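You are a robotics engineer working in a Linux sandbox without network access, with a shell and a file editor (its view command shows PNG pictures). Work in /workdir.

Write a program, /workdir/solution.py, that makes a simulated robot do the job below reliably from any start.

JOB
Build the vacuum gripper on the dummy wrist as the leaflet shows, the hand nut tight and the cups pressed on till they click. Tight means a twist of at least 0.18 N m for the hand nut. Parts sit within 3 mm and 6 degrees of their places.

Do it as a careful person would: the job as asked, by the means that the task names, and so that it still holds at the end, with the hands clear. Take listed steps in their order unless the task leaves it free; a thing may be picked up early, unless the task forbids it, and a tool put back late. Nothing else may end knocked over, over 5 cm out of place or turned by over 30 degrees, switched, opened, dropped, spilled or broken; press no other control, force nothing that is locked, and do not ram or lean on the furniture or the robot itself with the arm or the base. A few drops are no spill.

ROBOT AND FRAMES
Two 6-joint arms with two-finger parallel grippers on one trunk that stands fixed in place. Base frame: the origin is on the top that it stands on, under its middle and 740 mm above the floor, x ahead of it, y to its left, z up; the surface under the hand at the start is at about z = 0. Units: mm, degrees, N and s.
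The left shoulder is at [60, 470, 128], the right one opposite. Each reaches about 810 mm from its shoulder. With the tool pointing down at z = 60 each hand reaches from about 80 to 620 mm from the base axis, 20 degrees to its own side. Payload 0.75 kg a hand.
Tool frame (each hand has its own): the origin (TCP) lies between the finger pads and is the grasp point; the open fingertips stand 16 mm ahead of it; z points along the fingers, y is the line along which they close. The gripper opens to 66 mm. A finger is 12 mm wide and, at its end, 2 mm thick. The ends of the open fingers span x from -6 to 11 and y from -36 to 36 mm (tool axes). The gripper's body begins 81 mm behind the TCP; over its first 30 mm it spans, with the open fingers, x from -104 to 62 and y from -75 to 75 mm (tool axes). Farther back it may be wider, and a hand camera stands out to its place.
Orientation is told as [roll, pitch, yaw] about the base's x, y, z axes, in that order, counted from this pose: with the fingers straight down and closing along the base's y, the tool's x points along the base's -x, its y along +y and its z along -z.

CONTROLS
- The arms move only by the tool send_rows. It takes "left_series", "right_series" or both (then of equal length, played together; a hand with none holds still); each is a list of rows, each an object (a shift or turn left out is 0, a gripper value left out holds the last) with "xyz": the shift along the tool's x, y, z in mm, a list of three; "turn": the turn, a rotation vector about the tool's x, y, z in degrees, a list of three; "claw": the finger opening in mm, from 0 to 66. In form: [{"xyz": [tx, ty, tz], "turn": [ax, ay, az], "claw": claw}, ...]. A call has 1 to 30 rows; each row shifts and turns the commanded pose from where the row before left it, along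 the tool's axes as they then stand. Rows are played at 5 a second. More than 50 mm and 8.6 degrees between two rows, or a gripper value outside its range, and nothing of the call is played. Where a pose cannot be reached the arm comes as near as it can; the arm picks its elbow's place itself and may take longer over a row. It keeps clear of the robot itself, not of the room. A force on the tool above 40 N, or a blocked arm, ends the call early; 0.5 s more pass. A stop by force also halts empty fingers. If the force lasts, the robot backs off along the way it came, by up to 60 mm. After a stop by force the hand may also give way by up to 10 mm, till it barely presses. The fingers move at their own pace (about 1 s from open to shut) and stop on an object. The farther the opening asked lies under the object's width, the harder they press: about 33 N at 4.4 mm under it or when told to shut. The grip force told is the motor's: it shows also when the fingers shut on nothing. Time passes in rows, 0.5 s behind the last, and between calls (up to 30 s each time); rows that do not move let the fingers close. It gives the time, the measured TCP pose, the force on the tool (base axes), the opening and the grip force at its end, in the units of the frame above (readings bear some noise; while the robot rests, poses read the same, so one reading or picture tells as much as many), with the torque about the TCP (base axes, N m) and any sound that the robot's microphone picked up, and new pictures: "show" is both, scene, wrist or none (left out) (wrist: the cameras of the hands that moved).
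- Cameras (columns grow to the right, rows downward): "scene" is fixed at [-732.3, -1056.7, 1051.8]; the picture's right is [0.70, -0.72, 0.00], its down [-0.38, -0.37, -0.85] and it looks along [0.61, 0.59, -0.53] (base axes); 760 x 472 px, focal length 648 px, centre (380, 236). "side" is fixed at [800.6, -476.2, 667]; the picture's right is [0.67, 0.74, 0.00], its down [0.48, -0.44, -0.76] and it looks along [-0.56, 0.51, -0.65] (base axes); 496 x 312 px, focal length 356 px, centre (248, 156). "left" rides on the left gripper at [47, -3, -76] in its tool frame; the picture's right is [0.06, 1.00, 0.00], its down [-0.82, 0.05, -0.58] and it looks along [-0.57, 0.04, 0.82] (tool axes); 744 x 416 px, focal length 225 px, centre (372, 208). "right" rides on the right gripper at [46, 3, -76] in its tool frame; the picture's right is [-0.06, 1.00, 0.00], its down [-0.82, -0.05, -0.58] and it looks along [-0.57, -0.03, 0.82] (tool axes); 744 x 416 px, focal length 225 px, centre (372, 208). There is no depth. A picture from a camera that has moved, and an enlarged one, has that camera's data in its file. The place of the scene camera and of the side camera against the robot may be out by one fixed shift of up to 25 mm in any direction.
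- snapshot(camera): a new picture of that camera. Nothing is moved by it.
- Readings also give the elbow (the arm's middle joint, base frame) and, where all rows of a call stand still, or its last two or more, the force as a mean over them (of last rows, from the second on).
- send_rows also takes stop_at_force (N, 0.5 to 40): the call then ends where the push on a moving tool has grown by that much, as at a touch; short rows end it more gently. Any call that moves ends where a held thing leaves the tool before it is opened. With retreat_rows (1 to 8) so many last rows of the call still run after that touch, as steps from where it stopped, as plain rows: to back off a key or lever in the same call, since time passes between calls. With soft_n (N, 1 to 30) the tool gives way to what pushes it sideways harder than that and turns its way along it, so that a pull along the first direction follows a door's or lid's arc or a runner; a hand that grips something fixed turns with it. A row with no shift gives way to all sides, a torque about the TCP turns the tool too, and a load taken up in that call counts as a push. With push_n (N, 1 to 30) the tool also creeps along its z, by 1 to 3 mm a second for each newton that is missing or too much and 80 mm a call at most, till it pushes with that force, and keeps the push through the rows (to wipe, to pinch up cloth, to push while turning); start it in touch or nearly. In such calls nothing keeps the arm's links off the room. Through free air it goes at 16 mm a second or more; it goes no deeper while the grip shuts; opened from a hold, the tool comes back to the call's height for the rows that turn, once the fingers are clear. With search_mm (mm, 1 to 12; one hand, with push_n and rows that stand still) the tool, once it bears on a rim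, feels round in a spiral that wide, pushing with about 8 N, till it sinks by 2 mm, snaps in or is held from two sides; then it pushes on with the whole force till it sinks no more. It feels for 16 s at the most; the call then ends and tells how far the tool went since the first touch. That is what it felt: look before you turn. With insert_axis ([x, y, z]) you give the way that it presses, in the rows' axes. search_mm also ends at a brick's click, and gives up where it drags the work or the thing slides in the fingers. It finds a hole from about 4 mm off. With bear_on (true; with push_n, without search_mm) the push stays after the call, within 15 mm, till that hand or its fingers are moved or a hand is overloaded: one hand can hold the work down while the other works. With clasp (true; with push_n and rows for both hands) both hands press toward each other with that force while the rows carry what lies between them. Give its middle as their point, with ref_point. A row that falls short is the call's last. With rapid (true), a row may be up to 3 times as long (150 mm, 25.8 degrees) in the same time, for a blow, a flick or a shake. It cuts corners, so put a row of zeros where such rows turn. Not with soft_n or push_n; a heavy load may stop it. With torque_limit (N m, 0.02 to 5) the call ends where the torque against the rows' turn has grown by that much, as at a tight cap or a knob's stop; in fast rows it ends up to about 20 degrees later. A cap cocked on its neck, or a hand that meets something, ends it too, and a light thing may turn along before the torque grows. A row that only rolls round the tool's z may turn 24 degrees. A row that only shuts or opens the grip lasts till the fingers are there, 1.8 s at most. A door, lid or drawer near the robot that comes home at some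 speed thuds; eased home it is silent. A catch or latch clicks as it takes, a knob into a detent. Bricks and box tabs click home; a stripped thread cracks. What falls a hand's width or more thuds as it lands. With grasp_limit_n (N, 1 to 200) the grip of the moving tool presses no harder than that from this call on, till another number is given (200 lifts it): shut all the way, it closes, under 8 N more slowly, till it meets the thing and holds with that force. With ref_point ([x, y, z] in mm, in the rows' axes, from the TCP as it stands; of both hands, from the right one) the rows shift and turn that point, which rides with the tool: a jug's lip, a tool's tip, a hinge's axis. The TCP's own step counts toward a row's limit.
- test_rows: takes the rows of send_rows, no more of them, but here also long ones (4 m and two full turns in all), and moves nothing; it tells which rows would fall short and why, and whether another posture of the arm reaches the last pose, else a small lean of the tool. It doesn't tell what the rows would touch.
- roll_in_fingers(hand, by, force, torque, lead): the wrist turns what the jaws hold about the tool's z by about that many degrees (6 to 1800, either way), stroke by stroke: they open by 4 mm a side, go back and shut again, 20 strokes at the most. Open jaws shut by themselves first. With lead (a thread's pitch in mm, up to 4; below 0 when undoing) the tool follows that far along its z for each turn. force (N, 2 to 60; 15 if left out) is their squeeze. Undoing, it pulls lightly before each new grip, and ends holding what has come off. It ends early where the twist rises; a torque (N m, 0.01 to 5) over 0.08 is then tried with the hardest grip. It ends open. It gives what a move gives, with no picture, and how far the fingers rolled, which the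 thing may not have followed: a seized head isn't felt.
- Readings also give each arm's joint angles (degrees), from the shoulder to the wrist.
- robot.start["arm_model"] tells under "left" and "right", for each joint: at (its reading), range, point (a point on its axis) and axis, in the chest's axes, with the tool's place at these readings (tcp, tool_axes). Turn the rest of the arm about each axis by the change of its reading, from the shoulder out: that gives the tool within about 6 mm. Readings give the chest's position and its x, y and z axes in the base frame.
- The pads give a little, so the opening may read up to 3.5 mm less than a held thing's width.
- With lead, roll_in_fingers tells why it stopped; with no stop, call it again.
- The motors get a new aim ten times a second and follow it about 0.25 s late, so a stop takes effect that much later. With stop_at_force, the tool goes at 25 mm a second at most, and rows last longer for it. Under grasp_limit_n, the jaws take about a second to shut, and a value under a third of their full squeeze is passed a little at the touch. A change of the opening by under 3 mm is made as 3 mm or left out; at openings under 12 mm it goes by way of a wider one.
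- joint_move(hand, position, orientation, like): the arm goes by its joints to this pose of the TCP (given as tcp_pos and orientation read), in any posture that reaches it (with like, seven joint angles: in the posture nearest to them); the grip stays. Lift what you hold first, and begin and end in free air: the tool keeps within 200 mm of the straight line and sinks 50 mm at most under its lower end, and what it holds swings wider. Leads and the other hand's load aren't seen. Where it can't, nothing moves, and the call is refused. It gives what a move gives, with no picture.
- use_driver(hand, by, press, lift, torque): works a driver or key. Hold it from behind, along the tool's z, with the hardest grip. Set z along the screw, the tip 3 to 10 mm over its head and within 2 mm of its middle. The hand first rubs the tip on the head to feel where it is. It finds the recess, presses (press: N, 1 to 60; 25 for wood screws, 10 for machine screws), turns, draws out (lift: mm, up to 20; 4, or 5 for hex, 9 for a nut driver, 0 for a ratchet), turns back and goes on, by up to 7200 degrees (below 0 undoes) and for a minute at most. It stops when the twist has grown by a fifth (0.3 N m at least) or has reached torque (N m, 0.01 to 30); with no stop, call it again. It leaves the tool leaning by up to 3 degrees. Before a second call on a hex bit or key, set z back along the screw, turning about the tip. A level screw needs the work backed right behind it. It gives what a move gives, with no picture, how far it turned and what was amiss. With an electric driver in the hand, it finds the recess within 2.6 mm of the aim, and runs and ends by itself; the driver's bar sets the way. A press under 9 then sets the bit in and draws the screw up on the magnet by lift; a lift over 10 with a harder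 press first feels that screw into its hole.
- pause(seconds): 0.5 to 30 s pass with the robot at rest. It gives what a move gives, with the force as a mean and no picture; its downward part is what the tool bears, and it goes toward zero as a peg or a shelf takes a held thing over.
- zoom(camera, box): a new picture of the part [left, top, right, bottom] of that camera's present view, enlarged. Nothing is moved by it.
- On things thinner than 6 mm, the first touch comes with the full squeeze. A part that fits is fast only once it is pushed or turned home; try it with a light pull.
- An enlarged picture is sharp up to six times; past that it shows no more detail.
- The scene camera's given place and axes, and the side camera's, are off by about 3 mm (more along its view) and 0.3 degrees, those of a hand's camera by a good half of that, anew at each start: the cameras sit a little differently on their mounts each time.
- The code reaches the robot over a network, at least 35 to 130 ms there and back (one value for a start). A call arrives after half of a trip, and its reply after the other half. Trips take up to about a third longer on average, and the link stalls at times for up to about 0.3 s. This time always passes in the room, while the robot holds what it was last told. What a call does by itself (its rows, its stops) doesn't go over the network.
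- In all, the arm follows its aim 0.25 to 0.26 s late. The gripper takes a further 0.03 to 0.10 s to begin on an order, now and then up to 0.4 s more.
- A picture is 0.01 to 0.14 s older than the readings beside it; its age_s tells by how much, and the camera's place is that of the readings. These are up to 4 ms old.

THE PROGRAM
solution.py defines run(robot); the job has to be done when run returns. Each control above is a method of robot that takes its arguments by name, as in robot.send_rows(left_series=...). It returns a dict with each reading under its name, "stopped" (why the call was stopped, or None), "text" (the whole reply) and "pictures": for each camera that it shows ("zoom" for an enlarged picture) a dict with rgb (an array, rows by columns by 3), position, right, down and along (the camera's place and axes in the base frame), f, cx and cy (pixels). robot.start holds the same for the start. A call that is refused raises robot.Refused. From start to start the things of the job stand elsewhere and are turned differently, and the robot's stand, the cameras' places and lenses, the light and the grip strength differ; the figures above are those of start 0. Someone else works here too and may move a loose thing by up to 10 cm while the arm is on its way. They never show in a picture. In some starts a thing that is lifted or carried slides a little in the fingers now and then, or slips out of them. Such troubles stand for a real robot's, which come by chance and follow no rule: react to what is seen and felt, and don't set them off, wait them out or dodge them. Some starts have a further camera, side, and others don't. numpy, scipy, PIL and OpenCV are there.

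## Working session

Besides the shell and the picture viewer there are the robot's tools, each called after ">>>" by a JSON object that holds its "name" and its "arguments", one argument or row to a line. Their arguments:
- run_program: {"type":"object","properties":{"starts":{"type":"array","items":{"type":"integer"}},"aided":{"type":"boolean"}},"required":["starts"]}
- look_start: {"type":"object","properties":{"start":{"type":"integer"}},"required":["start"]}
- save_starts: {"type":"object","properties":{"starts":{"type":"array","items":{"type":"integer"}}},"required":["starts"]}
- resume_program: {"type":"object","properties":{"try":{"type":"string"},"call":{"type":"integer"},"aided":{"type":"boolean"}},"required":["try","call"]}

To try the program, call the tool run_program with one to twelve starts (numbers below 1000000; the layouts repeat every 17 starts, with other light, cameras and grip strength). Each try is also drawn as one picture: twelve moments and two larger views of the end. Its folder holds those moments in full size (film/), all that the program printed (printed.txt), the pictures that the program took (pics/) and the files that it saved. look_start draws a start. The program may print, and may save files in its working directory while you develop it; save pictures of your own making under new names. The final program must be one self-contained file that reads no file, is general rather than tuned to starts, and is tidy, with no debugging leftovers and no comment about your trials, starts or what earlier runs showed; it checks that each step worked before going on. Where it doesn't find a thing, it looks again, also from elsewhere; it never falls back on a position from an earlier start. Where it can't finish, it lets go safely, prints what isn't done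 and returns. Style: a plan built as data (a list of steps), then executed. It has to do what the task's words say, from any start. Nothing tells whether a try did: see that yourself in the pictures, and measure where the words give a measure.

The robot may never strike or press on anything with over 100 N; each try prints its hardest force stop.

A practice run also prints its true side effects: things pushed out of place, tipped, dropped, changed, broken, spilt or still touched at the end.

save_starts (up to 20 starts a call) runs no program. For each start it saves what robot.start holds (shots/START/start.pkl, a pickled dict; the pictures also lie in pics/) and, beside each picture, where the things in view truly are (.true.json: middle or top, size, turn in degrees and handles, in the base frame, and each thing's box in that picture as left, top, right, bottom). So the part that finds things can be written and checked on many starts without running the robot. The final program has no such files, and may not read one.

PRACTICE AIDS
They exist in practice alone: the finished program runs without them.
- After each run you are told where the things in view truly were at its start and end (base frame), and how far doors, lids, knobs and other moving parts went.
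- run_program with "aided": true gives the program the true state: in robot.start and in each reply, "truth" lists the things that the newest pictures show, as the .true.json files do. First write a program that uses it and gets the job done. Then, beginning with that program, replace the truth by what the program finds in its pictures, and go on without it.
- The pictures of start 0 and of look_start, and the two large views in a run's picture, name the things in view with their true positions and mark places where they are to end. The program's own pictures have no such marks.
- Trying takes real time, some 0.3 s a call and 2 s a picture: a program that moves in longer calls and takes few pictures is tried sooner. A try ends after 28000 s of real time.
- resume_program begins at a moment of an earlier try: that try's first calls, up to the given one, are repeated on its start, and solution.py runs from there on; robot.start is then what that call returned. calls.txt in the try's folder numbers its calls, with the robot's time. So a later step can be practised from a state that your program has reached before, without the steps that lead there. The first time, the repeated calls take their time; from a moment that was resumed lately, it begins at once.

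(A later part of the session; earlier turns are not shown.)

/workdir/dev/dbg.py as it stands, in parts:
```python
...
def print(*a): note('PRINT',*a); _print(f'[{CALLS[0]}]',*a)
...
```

>>> {"name": "run_program", "arguments": {
  "starts": [345,346,347,348,349,350,352,353,354,355,356,368]
}}

```text
start 345: the program ran to its end; ended at 810 s after 555 calls; force stops 0; side effects: none; picture: runs/078_start345/film.png
truly, at the start (base frame, mm): wrist adapter middle [281.0, 91.0, 8.0], turned -130.0 degrees; vacuum manifold middle [415.0, 216.0, 11.0], turned -173.0 degrees; cup stem middle [364.0, -239.0, 26.0], turned 132.0 degrees; cup stem middle [373.0, -173.0, 26.0], turned -24.0 degrees; cup stem middle [217.0, -397.0, 26.0], turned -146.0 degrees; cup stem middle [242.0, -236.0, 26.0], turned -59.0 degrees; clamp strip middle [215.0, 268.0, 18.0], turned -78.0 degrees; hand nut middle [278.0, -177.0, 9.0], turned 131.0 degrees; suction cup middle [378.0, 1.0, 12.0], turned -52.0 degrees; suction cup middle [396.0, -374.0, 12.0], turned -140.0 degrees; suction cup middle [85.0, -214.0, 12.0], turned 33.0 degrees; suction cup middle [384.0, -113.0, 12.0], turned 74.0 degrees; stem holder middle [305.0, -305.0, 9.0], turned -90.0 degrees; leaflet middle [564.0, -157.0, 133.0], turned -86.0 degrees; strip rest middle [215.0, 268.0, 7.0], turned -78.0 degrees
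truly, at the end (base frame, mm): wrist adapter middle [255.0, -70.0, 50.0], turned -90.0 degrees; vacuum manifold middle [255.0, -70.0, 69.0], turned -90.0 degrees; cup stem middle [255.0, -23.0, 93.0], turned 166.0 degrees; cup stem middle [255.0, 17.0, 93.0], turned -15.0 degrees; cup stem middle [255.0, -157.0, 93.0], turned -135.0 degrees; cup stem middle [255.0, -117.0, 93.0], turned -45.0 degrees; clamp strip middle [256.0, -71.0, 88.0], turned -90.0 degrees; hand nut middle [255.0, -70.0, 101.0], turned -113.0 degrees; suction cup middle [255.0, -157.0, 122.0], turned -22.0 degrees; suction cup middle [255.0, -117.0, 122.0], turned -95.0 degrees; suction cup middle [255.0, -23.0, 122.0], turned 48.0 degrees; suction cup middle [255.0, 17.0, 122.0], turned 92.0 degrees; stem holder middle [305.0, -305.0, 9.0], turned -90.0 degrees; strip rest middle [215.0, 268.0, 7.0], turned -78.0 degrees; leaflet middle [564.0, -157.0, 133.0], turned -86.0 degrees
fit the manifold: the manifold is no longer where it was
The vacuum gripper is built.

start 346: the program ran to its end; ended at 709 s after 508 calls; force stops 0; side effects: none; picture: runs/078_start346/film.png
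truly, at the start (base frame, mm): wrist adapter middle [393.0, -172.0, 8.0], turned -69.0 degrees; vacuum manifold middle [322.0, 44.0, 11.0], turned -74.0 degrees; cup stem middle [95.0, -229.0, 26.0], turned 163.0 degrees; cup stem middle [155.0, -176.0, 26.0], turned -22.0 degrees; cup stem middle [229.0, -483.0, 26.0], turned 57.0 degrees; cup stem middle [226.0, -411.0, 26.0], turned 157.0 degrees; clamp strip middle [203.0, 238.0, 18.0], turned -80.0 degrees; hand nut middle [94.0, 210.0, 9.0], turned 48.0 degrees; suction cup middle [391.0, -292.0, 12.0], turned 90.0 degrees; suction cup middle [228.0, -363.0, 12.0], turned -5.0 degrees; suction cup middle [113.0, -107.0, 12.0], turned -12.0 degrees; suction cup middle [221.0, -226.0, 12.0], turned 144.0 degrees; stem holder middle [305.0, -355.0, 9.0], turned -90.0 degrees; leaflet middle [572.0, -163.0, 133.0], turned -96.0 degrees; strip rest middle [203.0, 238.0, 7.0], turned -80.0 degrees
truly, at the end (base frame, mm): wrist adapter middle [255.0, -120.0, 50.0], turned -90.0 degrees; vacuum manifold middle [255.0, -120.0, 69.0], turned -90.0 degrees; cup stem middle [255.0, -73.0, 93.0], turned 153.0 degrees; cup stem middle [255.0, -33.0, 93.0], turned -46.0 degrees; cup stem middle [255.0, -207.0, 93.0], turned 86.0 degrees; cup stem middle [255.0, -166.0, 93.0], turned -135.0 degrees; clamp strip middle [254.0, -120.0, 88.0], turned 90.0 degrees; hand nut middle [255.0, -120.0, 101.0], turned 157.0 degrees; suction cup middle [255.0, -207.0, 122.0], turned 135.0 degrees; suction cup middle [255.0, -33.0, 122.0], turned 25.0 degrees; suction cup middle [255.0, -73.0, 122.0], turned 2.0 degrees; suction cup middle [255.0, -166.0, 122.0], turned 145.0 degrees; stem holder middle [305.0, -355.0, 9.0],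 turned -90.0 degrees; strip rest middle [203.0, 239.0, 7.0], turned -80.0 degrees; leaflet middle [572.0, -163.0, 133.0], turned -96.0 degrees
fit the clamp strip: the move was stopped: stopped in row 6 (left hand): the held thing left the tool; the commanded pose is now the measured one
The vacuum gripper is built.

start 347: the program ran to its end; ended at 722 s after 509 calls; force stops 0; side effects: none; picture: runs/078_start347/film.png
truly, at the start (base frame, mm): wrist adapter middle [145.0, 56.0, 8.0], turned -27.0 degrees; vacuum manifold middle [434.0, 299.0, 11.0], turned -44.0 degrees; cup stem middle [342.0, -5.0, 26.0], turned 90.0 degrees; cup stem middle [147.0, -58.0, 26.0], turned -47.0 degrees; cup stem middle [113.0, -340.0, 26.0], turned -161.0 degrees; cup stem middle [85.0, -91.0, 26.0], turned 75.0 degrees; clamp strip middle [208.0, 279.0, 18.0], turned -79.0 degrees; hand nut middle [235.0, 137.0, 9.0], turned -102.0 degrees; suction cup middle [399.0, -20.0, 12.0], turned -152.0 degrees; suction cup middle [382.0, -226.0, 12.0], turned -109.0 degrees; suction cup middle [399.0, -398.0, 12.0], turned -22.0 degrees; suction cup middle [219.0, -287.0, 12.0], turned 117.0 degrees; leaflet middle [561.0, -49.0, 133.0], turned -97.0 degrees; stem holder middle [305.0, -305.0, 9.0], turned -90.0 degrees; strip rest middle [208.0, 279.0, 7.0], turned -79.0 degrees
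truly, at the end (base frame, mm): wrist adapter middle [255.0, -70.0, 50.0], turned -89.0 degrees; vacuum manifold middle [255.0, -70.0, 69.0], turned -90.0 degrees; cup stem middle [255.0, -117.0, 93.0], turned 106.0 degrees; cup stem middle [254.0, 17.0, 93.0], turned -68.0 degrees; cup stem middle [255.0, -157.0, 93.0], turned -176.0 degrees; cup stem middle [254.0, -23.0, 93.0], turned 46.0 degrees; clamp strip middle [254.0, -71.0, 88.0], turned 90.0 degrees; hand nut middle [255.0, -70.0, 101.0], turned -50.0 degrees; suction cup middle [255.0, -157.0, 122.0], turned -105.0 degrees; suction cup middle [255.0, -117.0, 122.0], turned -93.0 degrees; suction cup middle [254.0, -23.0, 122.0], turned 55.0 degrees; suction cup middle [254.0, 17.0, 122.0], turned 134.0 degrees; stem holder middle [305.0, -305.0, 9.0], turned -90.0 degrees; strip rest middle [208.0, 279.0, 7.0], turned -79.0 degrees
The vacuum gripper is built.

start 348: the program ran to its end; ended at 967 s after 638 calls; force stops 0; side effects: none; picture: runs/078_start348/film.png
truly, at the start (base frame, mm): wrist adapter middle [393.0, 96.0, 8.0], turned 96.0 degrees; vacuum manifold middle [442.0, 294.0, 11.0], turned -97.0 degrees; cup stem middle [318.0, 137.0, 26.0], turned 136.0 degrees; cup stem middle [294.0, -259.0, 26.0], turned -90.0 degrees; cup stem middle [469.0, 24.0, 26.0], turned -24.0 degrees; cup stem middle [199.0, -106.0, 26.0], turned 62.0 degrees; clamp strip middle [139.0, 239.0, 18.0], turned -65.0 degrees; hand nut middle [356.0, -96.0, 9.0], turned -99.0 degrees; suction cup middle [202.0, -319.0, 12.0], turned -87.0 degrees; suction cup middle [331.0, -425.0, 12.0], turned -117.0 degrees; suction cup middle [198.0, -448.0, 12.0], turned -34.0 degrees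; suction cup middle [286.0, -123.0, 12.0], turned -103.0 degrees; leaflet middle [622.0, -37.0, 133.0], turned -82.0 degrees; stem holder middle [355.0, -255.0, 9.0], turned -90.0 degrees; strip rest middle [139.0, 239.0, 7.0], turned -65.0 degrees
truly, at the end (base frame, mm): wrist adapter middle [305.0, -20.0, 50.0], turned 90.0 degrees; vacuum manifold middle [305.0, -20.0, 69.0], turned -89.0 degrees; cup stem middle [303.0, 68.0, 93.0], turned 106.0 degrees; cup stem middle [304.0, 28.0, 93.0], turned -73.0 degrees; cup stem middle [307.0, -106.0, 93.0], turned -73.0 degrees; cup stem middle [306.0, -66.0, 93.0], turned 46.0 degrees; clamp strip middle [304.0, -19.0, 88.0], turned -88.0 degrees; hand nut middle [305.0, -20.0, 101.0], turned -64.0 degrees; suction cup middle [303.0, 68.0, 122.0], turned -40.0 degrees; suction cup middle [304.0, 28.0, 122.0], turned 141.0 degrees; suction cup middle [307.0, -106.0, 122.0], turned 44.0 degrees; suction cup middle [306.0, -66.0, 122.0], turned -115.0 degrees; stem holder middle [355.0, -255.0, 9.0], turned -90.0 degrees; strip rest middle [139.0, 240.0, 7.0], turned -65.0 degrees
The vacuum gripper is built.

start 349: the program ran to its end; ended at 755 s after 535 calls; force stops 0; side effects: none; picture: runs/078_start349/film.png
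truly, at the start (base frame, mm): wrist adapter middle [102.0, 24.0, 8.0], turned -162.0 degrees; vacuum manifold middle [323.0, 257.0, 11.0], turned -100.0 degrees; cup stem middle [283.0, -78.0, 26.0], turned -34.0 degrees; cup stem middle [368.0, -298.0, 26.0], turned -45.0 degrees; cup stem middle [166.0, 124.0, 26.0], turned 25.0 degrees; cup stem middle [125.0, -264.0, 26.0], turned -23.0 degrees; clamp strip middle [164.0, 263.0, 18.0], turned -56.0 degrees; hand nut middle [369.0, 95.0, 9.0], turned 14.0 degrees; suction cup middle [220.0, -208.0, 12.0], turned -27.0 degrees; suction cup middle [361.0, 27.0, 12.0], turned -103.0 degrees; suction cup middle [391.0, -37.0, 12.0], turned -145.0 degrees; suction cup middle [386.0, -386.0, 12.0], turned -65.0 degrees; stem holder middle [305.0, -205.0, 9.0], turned -90.0 degrees; strip rest middle [164.0, 263.0, 7.0], turned -56.0 degrees; leaflet middle [580.0, 29.0, 133.0], turned -103.0 degrees
truly, at the end (base frame, mm): wrist adapter middle [255.0, 30.0, 50.0], turned -90.0 degrees; vacuum manifold middle [255.0, 30.0, 69.0], turned -90.0 degrees; cup stem middle [255.0, 77.0, 93.0], turned -135.0 degrees; cup stem middle [255.0, -57.0, 93.0], turned 15.0 degrees; cup stem middle [255.0, 117.0, 93.0], turned 45.0 degrees; cup stem middle [255.0, -17.0, 93.0], turned -43.0 degrees; clamp strip middle [254.0, 31.0, 88.0], turned -90.0 degrees; hand nut middle [255.0, 30.0, 101.0], turned 120.0 degrees; suction cup middle [255.0, 77.0, 122.0], turned -27.0 degrees; suction cup middle [255.0, 117.0, 122.0], turned -117.0 degrees; suction cup middle [255.0, -57.0, 122.0], turned -114.0 degrees; suction cup middle [255.0, -17.0, 122.0], turned -19.0 degrees; strip rest middle [164.0, 263.0, 7.0], turned -56.0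 degrees; stem holder middle [305.0, -205.0, 9.0], turned -90.0 degrees
fit the stem at -47 mm: the stem has shifted in the fingers
The vacuum gripper is built.

start 350: the program ran to its end; ended at 854 s after 580 calls; force stops 0; side effects: none; picture: runs/078_start350/film.png
truly, at the start (base frame, mm): wrist adapter middle [73.0, 321.0, 8.0], turned -12.0 degrees; vacuum manifold middle [361.0, 285.0, 11.0], turned -91.0 degrees; cup stem middle [224.0, 123.0, 26.0], turned -7.0 degrees; cup stem middle [254.0, -125.0, 26.0], turned 72.0 degrees; cup stem middle [389.0, -336.0, 26.0], turned -28.0 degrees; cup stem middle [61.0, -315.0, 26.0], turned -175.0 degrees; clamp strip middle [258.0, 307.0, 18.0], turned -89.0 degrees; hand nut middle [186.0, -40.0, 9.0], turned -109.0 degrees; suction cup middle [275.0, 104.0, 12.0], turned 10.0 degrees; suction cup middle [389.0, -224.0, 12.0], turned -56.0 degrees; suction cup middle [185.0, -215.0, 12.0], turned -130.0 degrees; suction cup middle [179.0, -441.0, 12.0], turned -36.0 degrees; strip rest middle [258.0, 307.0, 7.0], turned -89.0 degrees; stem holder middle [305.0, -255.0, 9.0], turned -90.0 degrees; leaflet middle [554.0, 17.0, 133.0], turned -85.0 degrees
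truly, at the end (base frame, mm): wrist adapter middle [255.0, -20.0, 50.0], turned -90.0 degrees; vacuum manifold middle [255.0, -20.0, 69.0], turned -91.0 degrees; cup stem middle [255.0, 67.0, 93.0], turned -15.0 degrees; cup stem middle [255.0, 27.0, 93.0], turned 86.0 degrees; cup stem middle [254.0, -66.0, 93.0], turned 15.0 degrees; cup stem middle [254.0, -106.0, 93.0], turned 165.0 degrees; clamp strip middle [254.0, -19.0, 88.0], turned -90.0 degrees; hand nut middle [255.0, -20.0, 101.0], turned 70.0 degrees; suction cup middle [255.0, 67.0, 122.0], turned -5.0 degrees; suction cup middle [255.0, 27.0, 122.0], turned 4.0 degrees; suction cup middle [254.0, -66.0, 122.0], turned -159.0 degrees; suction cup middle [254.0, -106.0, 122.0], turned 40.0 degrees; strip rest middle [258.0, 307.0, 7.0], turned -89.0 degrees; stem holder middle [305.0, -255.0, 9.0], turned -90.0 degrees
The vacuum gripper is built.

start 352: the program ran to its end; ended at 760 s after 506 calls; force stops 0; side effects: none; picture: runs/078_start352/film.png
truly, at the start (base frame, mm): wrist adapter middle [404.0, 80.0, 8.0], turned 115.0 degrees; vacuum manifold middle [382.0, 307.0, 11.0], turned 58.0 degrees; cup stem middle [387.0, -152.0, 26.0], turned -136.0 degrees; cup stem middle [513.0, -276.0, 26.0], turned -54.0 degrees; cup stem middle [90.0, -151.0, 26.0], turned -172.0 degrees; cup stem middle [411.0, -90.0, 26.0], turned -36.0 degrees; clamp strip middle [265.0, 315.0, 18.0], turned -90.0 degrees; hand nut middle [136.0, 193.0, 9.0], turned -120.0 degrees; suction cup middle [208.0, -68.0, 12.0], turned 176.0 degrees; suction cup middle [292.0, 80.0, 12.0], turned 138.0 degrees; suction cup middle [446.0, -278.0, 12.0], turned -32.0 degrees; suction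 cup middle [236.0, -357.0, 12.0], turned 70.0 degrees; strip rest middle [265.0, 315.0, 7.0], turned -90.0 degrees; stem holder middle [355.0, -255.0, 9.0], turned -90.0 degrees; leaflet middle [584.0, 2.0, 133.0], turned -86.0 degrees
truly, at the end (base frame, mm): wrist adapter middle [305.0, -20.0, 50.0], turned 90.0 degrees; vacuum manifold middle [305.0, -20.0, 69.0], turned -90.0 degrees; cup stem middle [305.0, 27.0, 93.0], turned -133.0 degrees; cup stem middle [306.0, -107.0, 93.0], turned -77.0 degrees; cup stem middle [305.0, 67.0, 93.0], turned -135.0 degrees; cup stem middle [305.0, -67.0, 93.0], turned -13.0 degrees; clamp strip middle [306.0, -20.0, 88.0], turned -90.0 degrees; hand nut middle [305.0, -20.0, 101.0], turned 18.0 degrees; suction cup middle [305.0, 27.0, 122.0], turned -123.0 degrees; suction cup middle [305.0, 67.0, 122.0], turned 138.0 degrees; suction cup middle [306.0, -107.0, 122.0], turned 58.0 degrees; suction cup middle [305.0, -67.0, 122.0], turned 101.0 degrees; strip rest middle [265.0, 315.0, 7.0], turned -90.0 degrees; stem holder middle [355.0, -255.0, 9.0], turned -90.0 degrees
fit the adapter: the adapter is no longer where it was
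The vacuum gripper is built.

start 353: the program ran to its end; ended at 776 s after 496 calls; force stops 0; side effects: none; picture: runs/078_start353/film.png
truly, at the start (base frame, mm): wrist adapter middle [193.0, 11.0, 8.0], turned 166.0 degrees; vacuum manifold middle [463.0, 232.0, 11.0], turned 14.0 degrees; cup stem middle [245.0, -151.0, 26.0], turned -168.0 degrees; cup stem middle [374.0, -182.0, 26.0], turned 166.0 degrees; cup stem middle [319.0, -181.0, 26.0], turned -111.0 degrees; cup stem middle [168.0, -81.0, 26.0], turned 173.0 degrees; clamp strip middle [219.0, 194.0, 18.0], turned -117.0 degrees; hand nut middle [502.0, 320.0, 9.0], turned 128.0 degrees; suction cup middle [523.0, -356.0, 12.0], turned -111.0 degrees; suction cup middle [193.0, -262.0, 12.0], turned 26.0 degrees; suction cup middle [289.0, -395.0, 12.0], turned 52.0 degrees; suction cup middle [155.0, -207.0, 12.0], turned 57.0 degrees; stem holder middle [355.0, -305.0, 9.0], turned -90.0 degrees; strip rest middle [219.0, 194.0, 7.0], turned -117.0 degrees; leaflet middle [609.0, -89.0, 133.0], turned -75.0 degrees
truly, at the end (base frame, mm): wrist adapter middle [305.0, -70.0, 50.0], turned -90.0 degrees; vacuum manifold middle [305.0, -70.0, 69.0], turned -90.0 degrees; cup stem middle [306.0, -157.0, 93.0], turned 74.0 degrees; cup stem middle [305.0, -117.0, 93.0], turned -165.0 degrees; cup stem middle [305.0, -23.0, 93.0], turned -105.0 degrees; cup stem middle [305.0, 17.0, 93.0], turned -165.0 degrees; clamp strip middle [306.0, -71.0, 88.0], turned 90.0 degrees; hand nut middle [305.0, -70.0, 101.0], turned 163.0 degrees; suction cup middle [306.0, -157.0, 122.0], turned -21.0 degrees; suction cup middle [305.0, 17.0, 122.0], turned 26.0 degrees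; suction cup middle [305.0, -23.0, 122.0], turned 126.0 degrees; suction cup middle [305.0, -117.0, 122.0], turned 42.0 degrees; stem holder middle [355.0, -305.0, 9.0], turned -90.0 degrees; strip rest middle [219.0, 194.0, 7.0], turned -117.0 degrees
The vacuum gripper is built.

start 354: the program ran to its end; ended at 717 s after 531 calls; force stops 0; side effects: none; picture: runs/078_start354/film.png
truly, at the start (base frame, mm): wrist adapter middle [287.0, -211.0, 8.0], turned -141.0 degrees; vacuum manifold middle [285.0, 127.0, 11.0], turned 111.0 degrees; cup stem middle [339.0, -47.0, 26.0], turned 110.0 degrees; cup stem middle [335.0, -326.0, 26.0], turned 32.0 degrees; cup stem middle [130.0, -363.0, 26.0], turned -156.0 degrees; cup stem middle [182.0, -278.0, 26.0], turned -89.0 degrees; clamp strip middle [136.0, 206.0, 18.0], turned -100.0 degrees; hand nut middle [13.0, -207.0, 9.0], turned -162.0 degrees; suction cup middle [187.0, 11.0, 12.0], turned -108.0 degrees; suction cup middle [285.0, -56.0, 12.0], turned -73.0 degrees; suction cup middle [91.0, -190.0, 12.0], turned -104.0 degrees; suction cup middle [83.0, -131.0, 12.0], turned -118.0 degrees; stem holder middle [255.0, -355.0, 9.0], turned -90.0 degrees; leaflet middle [518.0, -188.0, 133.0], turned -103.0 degrees; strip rest middle [136.0, 206.0, 7.0], turned -100.0 degrees
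truly, at the end (base frame, mm): wrist adapter middle [205.0, -120.0, 50.0], turned -89.0 degrees; vacuum manifold middle [205.0, -120.0, 69.0], turned 91.0 degrees; cup stem middle [204.0, -33.0, 93.0], turned 134.0 degrees; cup stem middle [206.0, -167.0, 93.0], turned 43.0 degrees; cup stem middle [207.0, -207.0, 93.0], turned -157.0 degrees; cup stem middle [205.0, -73.0, 93.0], turned -74.0 degrees; clamp strip middle [205.0, -121.0, 88.0], turned 91.0 degrees; hand nut middle [205.0, -120.0, 101.0], turned -82.0 degrees; suction cup middle [206.0, -167.0, 122.0], turned -107.0 degrees; suction cup middle [207.0, -207.0, 122.0], turned -12.0 degrees; suction cup middle [204.0, -33.0, 122.0], turned -116.0 degrees; suction cup middle [205.0, -73.0, 122.0], turned -102.0 degrees; stem holder middle [255.0, -355.0, 9.0], turned -90.0 degrees; strip rest middle [137.0, 206.0, 7.0], turned -100.0 degrees; leaflet middle [518.0, -188.0, 133.0], turned -103.0 degrees
fit the manifold: the manifold is no longer where it was
The vacuum gripper is built.

start 355: the program ran to its end; ended at 1182 s after 692 calls; force stops 0; side effects: none; picture: runs/078_start355/film.png
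truly, at the start (base frame, mm): wrist adapter middle [179.0, 100.0, 8.0], turned -179.0 degrees; vacuum manifold middle [350.0, 232.0, 11.0], turned -57.0 degrees; cup stem middle [349.0, -337.0, 26.0], turned -93.0 degrees; cup stem middle [164.0, -246.0, 26.0], turned -141.0 degrees; cup stem middle [401.0, 13.0, 26.0], turned 5.0 degrees; cup stem middle [159.0, -178.0, 7.0], turned -66.0 degrees; clamp strip middle [111.0, 227.0, 18.0], turned -87.0 degrees; hand nut middle [251.0, 79.0, 9.0], turned 120.0 degrees; suction cup middle [391.0, -108.0, 12.0], turned 0.0 degrees; suction cup middle [114.0, -272.0, 12.0], turned 175.0 degrees; suction cup middle [117.0, -42.0, 12.0], turned 120.0 degrees; suction cup middle [322.0, -250.0, 12.0], turned -49.0 degrees; stem holder middle [229.0, -231.0, 9.0], turned -96.0 degrees; leaflet middle [572.0, 26.0, 133.0], turned -80.0 degrees; strip rest middle [111.0, 227.0, 7.0], turned -87.0 degrees
truly, at the end (base frame, mm): wrist adapter middle [255.0, -20.0, 50.0], turned 90.0 degrees; vacuum manifold middle [255.0, -20.0, 69.0], turned -89.0 degrees; cup stem middle [254.0, 27.0, 93.0], turned -45.0 degrees; cup stem middle [255.0, -67.0, 93.0], turned -149.0 degrees; cup stem middle [254.0, 67.0, 93.0], turned -14.0 degrees; cup stem middle [256.0, -107.0, 93.0], turned 1.0 degrees; clamp strip middle [255.0, -21.0, 88.0], turned -90.0 degrees; hand nut middle [255.0, -20.0, 101.0], turned -143.0 degrees; suction cup middle [254.0, 27.0, 122.0], turned 45.0 degrees; suction cup middle [254.0, 67.0, 122.0], turned -139.0 degrees; suction cup middle [256.0, -107.0, 122.0], turned -28.0 degrees; suction cup middle [255.0, -67.0, 122.0], turned -33.0 degrees; stem holder middle [229.0, -231.0, 9.0], turned -96.0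 degrees; strip rest middle [111.0, 228.0, 7.0], turned -87.0 degrees
fit the stem at +47 mm: the stem has shifted in the fingers
fit the stem at +47 mm: the stem has shifted in the fingers
fit the cup at +87 mm: the cup was not gripped
The vacuum gripper is built.

start 356: the program ran to its end; ended at 1164 s after 753 calls; force stops 1, the hardest at 40 N; side effects: none; picture: runs/078_start356/film.png
truly, at the start (base frame, mm): wrist adapter middle [37.0, 228.0, 8.0], turned 142.0 degrees; vacuum manifold middle [296.0, 213.0, 11.0], turned -175.0 degrees; cup stem middle [370.0, -247.0, 26.0], turned -175.0 degrees; cup stem middle [109.0, -210.0, 26.0], turned 32.0 degrees; cup stem middle [410.0, 113.0, 26.0], turned -102.0 degrees; cup stem middle [205.0, -133.0, 26.0], turned -133.0 degrees; clamp strip middle [259.0, 402.0, 18.0], turned -87.0 degrees; hand nut middle [80.0, 60.0, 9.0], turned 46.0 degrees; suction cup middle [338.0, 69.0, 12.0], turned -171.0 degrees; suction cup middle [157.0, 122.0, 12.0], turned 150.0 degrees; suction cup middle [208.0, -226.0, 12.0], turned 175.0 degrees; suction cup middle [58.0, -257.0, 12.0], turned -50.0 degrees; strip rest middle [259.0, 402.0, 7.0], turned -87.0 degrees; stem holder middle [305.0, -205.0, 9.0], turned -90.0 degrees
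truly, at the end (base frame, mm): wrist adapter middle [255.0, 30.0, 50.0], turned 90.0 degrees; vacuum manifold middle [255.0, 30.0, 69.0], turned 90.0 degrees; cup stem middle [254.0, -17.0, 93.0], turned -135.0 degrees; cup stem middle [255.0, 77.0, 93.0], turned 44.0 degrees; cup stem middle [255.0, 117.0, 93.0], turned -105.0 degrees; cup stem middle [254.0, -57.0, 93.0], turned -115.0 degrees; clamp strip middle [255.0, 30.0, 88.0], turned -90.0 degrees; hand nut middle [255.0, 30.0, 101.0], turned -167.0 degrees; suction cup middle [255.0, 77.0, 122.0], turned 129.0 degrees; suction cup middle [255.0, 117.0, 122.0], turned -119.0 degrees; suction cup middle [254.0, -17.0, 122.0], turned -179.0 degrees; suction cup middle [254.0, -57.0, 122.0], turned -49.0 degrees; strip rest middle [259.0, 402.0, 7.0], turned -87.0 degrees; stem holder middle [305.0, -205.0, 9.0], turned -90.0 degrees
fit the adapter: the move was stopped: stopped in row 27 (left hand): the held thing left the tool; the commanded pose is now the measured one
fit the adapter: no adapter is within reach
fit the adapter: no adapter is within reach
fit the hand nut: the move was stopped: stopped in row 1 (right hand): the force on the tool passed its limit at 40 N (the readings are from after the stop); the commanded pose is now the measured one
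The vacuum gripper is built.

start 368: the program ran to its end; ended at 738 s after 527 calls; force stops 0; side effects: none; picture: runs/078_start368/film.png
truly, at the start (base frame, mm): wrist adapter middle [126.0, 141.0, 8.0], turned 12.0 degrees; vacuum manifold middle [335.0, 162.0, 11.0], turned -108.0 degrees; cup stem middle [187.0, -220.0, 26.0], turned -34.0 degrees; cup stem middle [195.0, -319.0, 26.0], turned 16.0 degrees; cup stem middle [214.0, 28.0, 26.0], turned -12.0 degrees; cup stem middle [247.0, -517.0, 26.0], turned -80.0 degrees; clamp strip middle [174.0, 288.0, 18.0], turned -66.0 degrees; hand nut middle [354.0, -50.0, 9.0], turned -28.0 degrees; suction cup middle [146.0, -99.0, 12.0], turned 100.0 degrees; suction cup middle [378.0, -134.0, 12.0], turned -60.0 degrees; suction cup middle [292.0, -178.0, 12.0], turned 60.0 degrees; suction cup middle [182.0, -424.0, 12.0], turned -75.0 degrees; stem holder middle [305.0, -305.0, 9.0], turned -90.0 degrees; leaflet middle [576.0, -119.0, 133.0], turned -93.0 degrees; strip rest middle [174.0, 288.0, 7.0], turned -66.0 degrees
truly, at the end (base frame, mm): wrist adapter middle [255.0, -70.0, 50.0], turned 90.0 degrees; vacuum manifold middle [255.0, -70.0, 69.0], turned 90.0 degrees; cup stem middle [254.0, -22.0, 93.0], turned -35.0 degrees; cup stem middle [255.0, -116.0, 93.0], turned 30.0 degrees; cup stem middle [254.0, 18.0, 93.0], turned 15.0 degrees; cup stem middle [255.0, -156.0, 93.0], turned -5.0 degrees; clamp strip middle [255.0, -70.0, 88.0], turned -89.0 degrees; hand nut middle [255.0, -70.0, 101.0], turned 166.0 degrees; suction cup middle [255.0, -116.0, 122.0], turned 71.0 degrees; suction cup middle [254.0, -22.0, 122.0], turned -13.0 degrees; suction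 cup middle [254.0, 18.0, 122.0], turned 76.0 degrees; suction cup middle [255.0, -156.0, 122.0], turned -58.0 degrees; stem holder middle [305.0, -305.0, 9.0], turned -90.0 degrees; strip rest middle [173.0, 288.0, 7.0], turned -66.0 degrees
The vacuum gripper is built.
```

```bash
cd /workdir; python3 - <<'EOF'
L=[l.split() for l in open('runs/078_start356/calls.txt')]
prev=0
s=''
for l in L:
    t=float(l[1]); s+='%s:%s%.1f '%(l[0],l[3][0] if l[3]!='snapshot' else 'P',t-prev); prev=t
print(s)
EOF
ls runs/078_start356/pics | wc -l
```

```text
1:s1.6 2:j0.8 3:s2.0 4:j0.8 5:s2.8 6:P0.1 7:z1.2 8:s3.0 9:z0.1 10:s3.7 11:z0.1 12:s5.9 13:z0.1 14:s4.9 15:z0.1 16:s4.4 17:z0.1 18:s4.3 19:s2.9 20:P0.1 21:z1.3 22:s3.0 23:z0.1 24:s3.4 25:z0.1 26:s6.0 27:z0.0 28:s4.5 29:z0.1 30:s5.4 31:z0.1 32:s4.7 33:P0.1 34:s3.6 35:P0.1 36:z0.1 37:z0.3 38:z0.2 39:z0.4 40:z0.3 41:z0.7 42:z0.2 43:z0.1 44:z0.2 45:z0.2 46:s2.2 47:P0.1 48:z0.2 49:s1.7 50:P0.1 51:z0.2 52:z0.3 53:s1.6 54:P0.1 55:s3.0 56:s2.8 57:P0.0 58:z0.2 59:z0.6 60:s2.2 61:P0.1 62:z0.2 63:s1.7 64:P0.1 65:s1.6 66:P0.1 67:s1.2 68:s4.4 69:z0.1 70:s1.5 71:s1.0 72:s0.8 73:s1.7 74:s1.6 75:s6.2 76:j0.8 77:j0.8 78:s1.6 79:s2.0 80:s2.0 81:P0.0 82:z0.2 83:s4.0 84:s5.8 85:s1.0 86:s0.8 87:s1.6 88:s1.1 89:s1.5 90:s1.2 91:s1.6 92:s1.0 93:s0.8 94:s1.0 95:s2.8 96:z0.1 97:t11.8 98:t0.2 99:t0.1 100:t0.1 101:t0.1 102:t0.1 103:t0.1 104:t0.2 105:t0.1 106:t0.1 107:t0.5 108:t0.1 109:t0.1 110:t0.1 111:s15.7 112:s6.6 113:s1.0 114:z0.1 115:s1.5 116:s1.2 117:s1.0 118:s1.2 119:s1.0 120:s1.6 121:s6.6 122:s0.8 123:z0.1 124:s1.6 125:s1.3 126:s1.0 127:s1.0 128:s1.0 129:s0.8 130:s1.0 131:s2.0 132:z0.1 133:s8.0 134:s1.4 135:s5.2 136:s1.0 137:s0.8 138:s1.6 139:s1.0 140:s1.2 141:s1.2 142:s1.5 143:s1.0 144:s0.8 145:s1.0 146:s2.8 147:z0.1 148:s7.0 149:s1.0 150:s5.4 151:s1.0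 152:s0.8 153:s1.6 154:s1.0 155:s1.0 156:s1.0 157:s1.6 158:s1.0 159:s0.7 160:s0.9 161:s1.0 162:s2.8 163:z0.1 164:s3.2 165:s5.0 166:s1.0 167:s0.9 168:s1.8 169:s0.9 170:s1.2 171:s1.0 172:s1.6 173:s1.0 174:s0.8 175:s1.0 176:s1.0 177:s1.0 178:s2.8 179:z0.1 180:j1.1 181:s7.8 182:s0.8 183:s5.6 184:s0.9 185:s0.8 186:s1.6 187:s1.0 188:s1.2 189:s1.2 190:s1.6 191:s1.0 192:s0.8 193:s1.0 194:s1.0 195:s2.8 196:z0.1 197:s3.4 198:s5.4 199:s1.0 200:s1.0 201:s1.6 202:s1.0 203:s1.0 204:s1.2 205:s1.5 206:s1.0 207:s0.8 208:s0.8 209:s1.0 210:s2.8 211:z0.3 212:s7.3 213:s1.3 214:s5.9 215:s1.0 216:s1.0 217:s1.6 218:s1.2 219:s1.5 220:s1.0 221:s1.6 222:s1.0 223:s0.8 224:s1.0 225:s1.0 226:s2.8 227:z0.1 228:s9.5 229:s0.7 230:s5.0 231:s1.0 232:s0.8 233:s1.6 234:s1.0 235:s1.4 236:s1.0 237:s1.6 238:s1.1 239:s1.0 240:s1.2 241:s1.0 242:s1.0 243:s2.8 244:z0.1 245:t10.7 246:t0.1 247:t0.1 248:t0.1 249:t0.1 250:t0.1 251:t0.2 252:t0.1 253:t0.1 254:t0.1 255:t0.1 256:t0.1 257:t0.1 258:t0.1 259:t0.1 260:s7.9 261:s0.8 262:s6.6 263:s0.8 264:z0.1 265:s2.6 266:s1.0 267:s1.0 268:s1.4 269:s1.7 270:s6.6 271:s3.0 272:z0.1 273:s1.7 274:s1.0 275:s1.0 276:s1.0 277:s0.8 278:s1.0 279:s2.0 280:z0.1 281:j1.2 282:s1.0 283:s6.6 284:s1.2 285:z0.1 286:s1.9 287:s1.0 288:s0.8 289:s1.7 290:s1.6 291:s5.6 292:z0.1 293:z0.2 294:s2.3 295:s1.2 296:s0.9 297:s0.8 298:s0.9 299:s0.8 300:s1.2 301:s6.9 302:j0.8 303:s6.6 304:j0.8 305:s0.8 306:s1.0 307:s2.0 308:z0.1 309:s1.3 310:s6.6 311:z0.1 312:s1.8 313:s1.0 314:s0.8 315:s1.2 316:s1.6 317:s6.4 318:z0.0 319:z0.3 320:s2.0 321:s1.0 322:s1.0 323:s0.8 324:s0.8 325:s1.0 326:s1.0 327:s1.0 328:s1.0 329:s1.1 330:s1.0 331:s1.0 332:s1.2 333:s4.7 334:j0.7 335:s0.9 336:s1.0 337:s2.1 338:z0.1 339:s1.5 340:s5.0 341:z0.1 342:s2.1 343:s1.2 344:s1.2 345:s1.0 346:s1.6 347:s4.8 348:z0.1 349:z0.2 350:s1.1 351:s1.3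 352:s0.9 353:s0.9 354:s0.8 355:s0.8 356:s1.0 357:s1.2 358:s0.8 359:s1.0 360:s1.2 361:s1.1 362:s1.0 363:s3.0 364:z0.0 365:s3.6 366:s1.0 367:s4.0 368:z0.1 369:s2.0 370:s1.2 371:s0.8 372:s1.0 373:s1.6 374:s5.6 375:z0.0 376:s1.5 377:s1.0 378:s0.8 379:s1.0 380:s0.9 381:s0.9 382:s2.8 383:z0.1 384:s4.5 385:s0.8 386:s6.2 387:z0.1 388:s2.0 389:s1.2 390:s1.2 391:s1.2 392:s1.6 393:s5.6 394:z0.1 395:z0.2 396:s1.2 397:s1.2 398:s0.8 399:s0.8 400:s0.8 401:s0.8 402:s0.8 403:s0.8 404:s0.8 405:s1.2 406:s1.2 407:s0.9 408:s3.0 409:z0.1 410:s3.7 411:s0.8 412:s3.4 413:z0.1 414:s2.1 415:s1.0 416:s0.8 417:s1.0 418:s1.6 419:s5.0 420:z0.1 421:z0.2 422:z0.2 423:z0.3 424:s1.4 425:s1.0 426:s0.8 427:s0.8 428:s0.7 429:s0.8 430:s1.2 431:s5.4 432:j0.8 433:s0.8 434:s2.0 435:s1.1 436:z0.1 437:z0.2 438:z0.2 439:z0.2 440:s1.8 441:s1.2 442:s0.8 443:s0.8 444:s0.8 445:s0.8 446:s0.8 447:s0.8 448:s1.0 449:s0.8 450:s0.7 451:s1.3 452:s0.9 453:s1.0 454:s3.0 455:z0.1 456:s1.0 457:s3.6 458:z0.1 459:s2.2 460:s1.0 461:s0.8 462:s1.2 463:s1.6 464:s4.1 465:z0.1 466:z0.2 467:s1.3 468:s1.0 469:s0.8 470:s0.8 471:s0.8 472:s0.8 473:s0.8 474:s0.8 475:s0.8 476:s0.8 477:s0.8 478:s0.8 479:s0.8 480:s1.0 481:s3.0 482:z0.1 483:s3.9 484:s1.0 485:s5.0 486:z0.1 487:s2.0 488:s1.0 489:s0.8 490:s1.2 491:s1.6 492:s6.2 493:z0.1 494:z0.3 495:s2.2 496:s1.0 497:s0.8 498:s0.8 499:s0.8 500:s0.7 501:s1.0 502:s0.9 503:s0.9 504:s1.0 505:s0.8 506:s0.8 507:s0.8 508:s0.8 509:s0.8 510:s1.0 511:s1.9 512:z0.1 513:s5.1 514:s1.1 515:s5.4 516:z0.1 517:s1.8 518:s1.0 519:s0.8 520:s1.2 521:s1.6 522:s6.6 523:s2.6 524:z0.1 525:z0.2 526:s1.5 527:s1.3 528:s0.7 529:s0.8 530:s0.8 531:s1.0 532:j0.8 533:j0.8 534:s2.0 535:z0.1 536:s7.1 537:s3.3 538:z0.1 539:s1.8 540:s1.0 541:s1.0 542:s0.8 543:s1.0 544:s1.2 545:s1.0 546:s1.0 547:s2.0 548:z0.1 549:s1.1 550:s1.2 551:z0.0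 552:s1.6 553:s1.0 554:s0.8 555:s1.2 556:s1.6 557:s6.6 558:s3.7 559:z0.1 560:z0.2 561:s1.5 562:s1.2 563:s0.8 564:s0.8 565:s1.0 566:s0.8 567:s1.1 568:s1.0 569:s3.4 570:s2.6 571:s0.8 572:s0.8 573:s1.4 574:s6.7 575:s6.2 576:z0.1 577:z0.2 578:s1.7 579:s1.2 580:s0.8 581:s0.8 582:s0.8 583:s0.8 584:s1.2 585:s16.8 586:j0.8 587:s1.0 588:s3.4 589:s2.4 590:s1.0 591:s0.8 592:s1.0 593:s2.4 594:z0.1 595:s6.9 596:s0.8 597:s0.8 598:s6.6 599:s1.0 600:z0.1 601:s1.1 602:s1.2 603:s1.0 604:s0.8 605:s0.8 606:s1.2 607:s5.4 608:s1.4 609:s3.2 610:s1.1 611:s1.7 612:s4.6 613:s1.0 614:s3.2 615:s1.2 616:s1.2 617:s6.2 618:s1.0 619:s3.5 620:s1.2 621:s1.1 622:s4.7 623:s0.9 624:s3.3 625:s1.1 626:s1.2 627:s6.6 628:j0.8 629:s0.8 630:s0.8 631:s0.8 632:s0.8 633:s0.8 634:s0.8 635:s0.8 636:s0.8 637:s0.8 638:s0.8 639:s0.8 640:s0.8 641:s1.0 642:s1.0 643:s2.2 644:z0.1 645:z0.5 646:s1.2 647:s5.8 648:z0.1 649:s2.1 650:s1.0 651:s1.0 652:s1.0 653:s1.6 654:s6.1 655:z0.1 656:z0.4 657:s1.5 658:s1.1 659:s1.0 660:s0.8 661:s0.8 662:s0.8 663:s0.9 664:s0.8 665:s0.8 666:s1.2 667:s1.0 668:s0.8 669:s1.0 670:s2.2 671:z0.1 672:s1.1 673:s4.2 674:z0.0 675:s1.9 676:s1.2 677:s1.0 678:s1.2 679:s1.6 680:s5.6 681:z0.1 682:z0.5 683:s1.3 684:s1.2 685:s1.2 686:s0.8 687:s0.8 688:s0.8 689:s0.8 690:s0.8 691:s0.7 692:s1.2 693:s1.6 694:s1.0 695:s0.8 696:s1.0 697:s2.2 698:z0.1 699:s3.8 700:s1.3 701:s4.0 702:z0.1 703:s1.5 704:s1.0 705:s0.8 706:s1.2 707:s1.6 708:s5.2 709:z0.1 710:z0.4 711:s1.5 712:s1.2 713:s0.8 714:s0.8 715:s0.8 716:s1.0 717:s0.8 718:s1.0 719:s1.2 720:s1.6 721:s1.0 722:s0.7 723:s1.0 724:s2.4 725:z0.1 726:s1.0 727:s5.6 728:z0.1 729:s1.7 730:s1.0 731:s0.8 732:s1.2 733:s1.6 734:s5.2 735:z0.1 736:z0.5 737:s1.3 738:s1.2 739:s1.0 740:s0.8 741:s0.8 742:s0.8 743:s0.9 744:s0.8 745:s1.1 746:s1.7 747:s1.0 748:s0.7 749:s1.2 750:s2.2 751:z0.1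 752:s3.7 753:s1.0 
256
```

View /workdir/runs/078_start356/film.png

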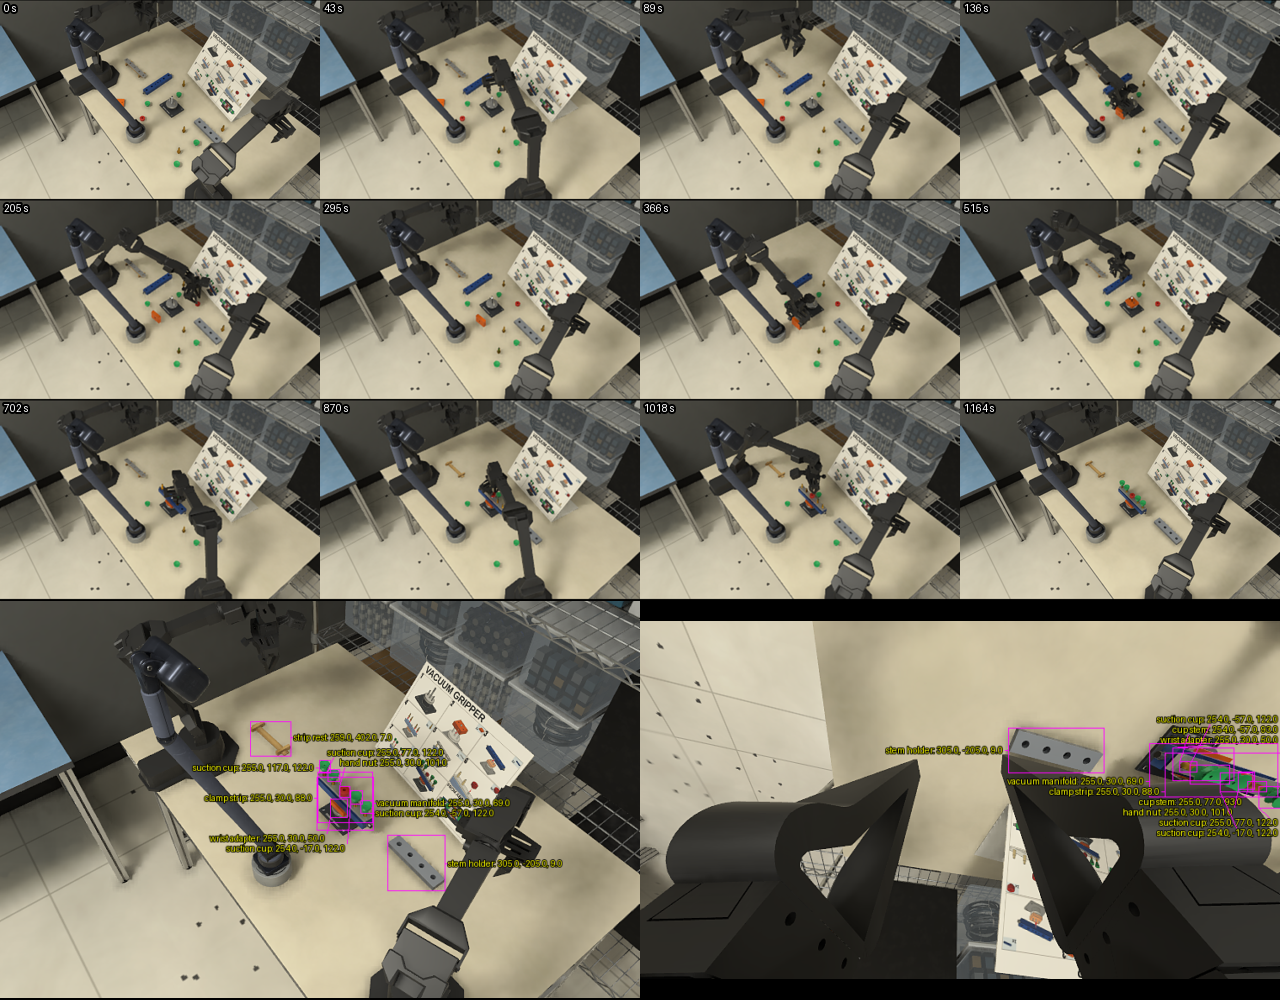

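```bash
cd /workdir; cat dev/dry.py | head -70; sed -n '/^class Kind/,$p' dev/p3_parts.py | head -190
```

```text
from dev.st import *
import time
NAMES={'wrist adapter':ADAPTER,'vacuum manifold':MANIFOLD,'cup stem':STEM,'clamp strip':STRIP,'hand nut':NUT,'suction cup':CUP,'stem holder':HOLDER,'strip rest':REST}
def dry(s):
    job=state('029_start209/state_adapter.pkl'); job.tried=[]; job.things=[]; seen={}
    for f in glob.glob(f'shots/{s}/pics/*.true.json'):
        for t in json.load(open(f))['things']: seen[t['name'],tuple(t['centre'])]=t
    for t in seen.values():
        x,y,z=t['centre']
        if t['name']=='leaflet': job.leaflet=standing(x,y,t['yaw']+90)@shift(-72)
        else: job.things.append(Thing(NAMES[t['name']],standing(x,y,t['yaw'],14 if t['name']=='clamp strip' else 0)))
        if t['name']=='stem holder': job.reckoning.x[30:]=x-50,y+235,90
    if s==15: job.reckoning.x[30:]=state('026_start15/state_adapter.pkl').reckoning.x[30:]
    out=[]
    def take(m):
        job.things.remove(m.thing); m.arm.held=m.thing
        out.append('%s%s %.0f/%.0f c%.1f r%.0f e%.0f'%(m.thing.kind.name.split()[-1][:3],m.arm.side[0].upper(),180-tilt_of(m.pick),180-tilt_of(m.place),m.cost,m.room,min(inverse(m.arm.side,m.pick)[2],inverse(m.arm.side,m.place)[2])))
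    def set_down(arm,X,place): arm.held.X=X; job.things.append(arm.held); arm.held=None; out[-1]+=' ->(%.0f,%.0f)'%tuple(X[:2,3])
    def survey(*a): raise Trouble('survey')
    job.take,job.set_down,job.survey=take,set_down,survey; t=time.time()
    try:
        job.clear_site()
        for kind,x in ORDER: m=job.choose(kind,x); take(m); m.arm.held=None; job.mounted.append((kind,x))
    except Trouble as e: out.append('FAIL '+kind.name+' '+str(e))
    print(s,job.reckoning.x[30:32].round(),'%.0fs'%(time.time()-t),len(out)-12,' | '.join(out),flush=True)
for s in sys.argv[1:]: dry(int(s))
class Kind:
    """A kind of thing: its looks, its ways of resting, its grip, and the heights of its first touch and its seat."""

    def __init__(self, name, shape, colour, levels=(0.0,), tilts=(), rolls=(), width=0.0, grip=(0, 0), pad=2.5,
                 seat=0.0, entry=0.0):
        self.name, self.shape, self.colour = name, shape, colour
        self.width, (self.grip_z, self.grip_depth), self.pad = width, grip, pad
        self.seat, self.lift = seat, entry - seat
        self.round, self.opening = not shape.boxes, min(width + 14, 66)
        self.size = np.ptp(shape.cloud, axis=0)
        self.long = self.size[0] > 150
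        self.rests = [shift(z=level) for level in levels]
        self.rests += [self.resting(T) for T in [turn(y=a) for a in tilts] + [turn(x=a) for a in rolls]]

    def resting(self, T):
        """The part so turned, with its middle over the origin and its lowest point on the table."""
        T = T @ shift(z=-self.shape.middle)
        return shift(z=-apply(T, self.shape.cloud)[:, 2].min()) @ T

    def nearest_rest(self, X):
        return min(self.rests, key=lambda rest: unrest(X, rest))

    def grip(self, lean, depth):
        """The tool's pose in the part's frame: leaning by that angle, its tips that far past the gripped spot."""
        return shift(z=self.grip_z) @ turn(y=-lean) @ pose(TOOL_DOWN) @ shift(-self.pad, 0, depth - FINGERTIP)

    def deepest(self, X, slant):
        """How far past the gripped spot fingers of that slant may go without coming under the part at X."""
        height = apply(X, (0, 0, self.grip_z))[2] - apply(X, self.shape.cloud)[:, 2].min()
        return min(self.grip_depth, (height - 0.8 - 6 * math.sin(math.radians(slant))) / math.cos(math.radians(slant)))


WRIST = Kind("dummy wrist", wrist_shape(), "grey")
HOLDER = Kind("stem holder", drilled_bar(170, 40, 17, ((20, 6.5), (60, 6.5))), "grey")
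REST = Kind("strip rest", Shape(7).box(170, 16, 0, 4).box(16, 50, 0, 14, x=68).box(16, 50, 0, 14, x=-68), "wood")
ADAPTER = Kind("adapter", drilled_bar(58, 49.9, 15.8, ((0, 4.46), (19, 3.47)), 2.0), "orange",
               tilts=(90,), rolls=(90,), width=58, grip=(10, 6.5), seat=42, entry=100)
MANIFOLD = Kind("manifold", drilled_bar(200, 36, 21.9, ((0, 4.14), (19, 3.1), (47, 6.04), (87, 6.04)))
                .box(224, 12, 5, 17, edges=False), "blue",
                width=36, grip=(13, 9), seat=58, entry=100)
STEM = Kind("stem", stem_shape(), "brass", tilts=(99,), width=10, grip=(32, 8.5), seat=68.6, entry=80)
STRIP = Kind("clamp strip", drilled_bar(200, 26, 8, ((0, 4.4), (47, 5.5), (87, 5.5))), "grey", levels=(14, 0),
             width=26, grip=(5, 5), seat=84.1, entry=119.6)
NUT = Kind("hand nut", nut_shape(), "red", tilts=(90, 45, 180), width=28, grip=(12, 4), pad=0.8, seat=92, entry=100)
CUP = Kind("cup", cup_shape(), "green", tilts=(82, 66.5, 180), width=30, grip=(17, 8), seat=109.6, entry=118.6)
KINDS = (ADAPTER, MANIFOLD, STEM, STRIP, NUT, CUP, HOLDER)


def tilt_of(X):
    return angle_between(X[:3, 2], UP)


def unrest(X, rest):
    """How far a pose is from a way of resting, in height and tilt."""
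    return abs(X[2, 3] - rest[2, 3]) + abs(tilt_of(X) - tilt_of(rest))


def lies(X):
    return 30 < tilt_of(X) < 150


class Thing:
    def __init__(self, kind, X):
        self.kind, self.X = kind, X

    @property
    def middle(self):
        return apply(self.X, (0, 0, self.kind.shape.middle))

    @property
    def cloud(self):
        return apply(self.X, self.kind.shape.cloud)

    @property
    def upright(self):
        return tilt_of(self.X) < 30
```

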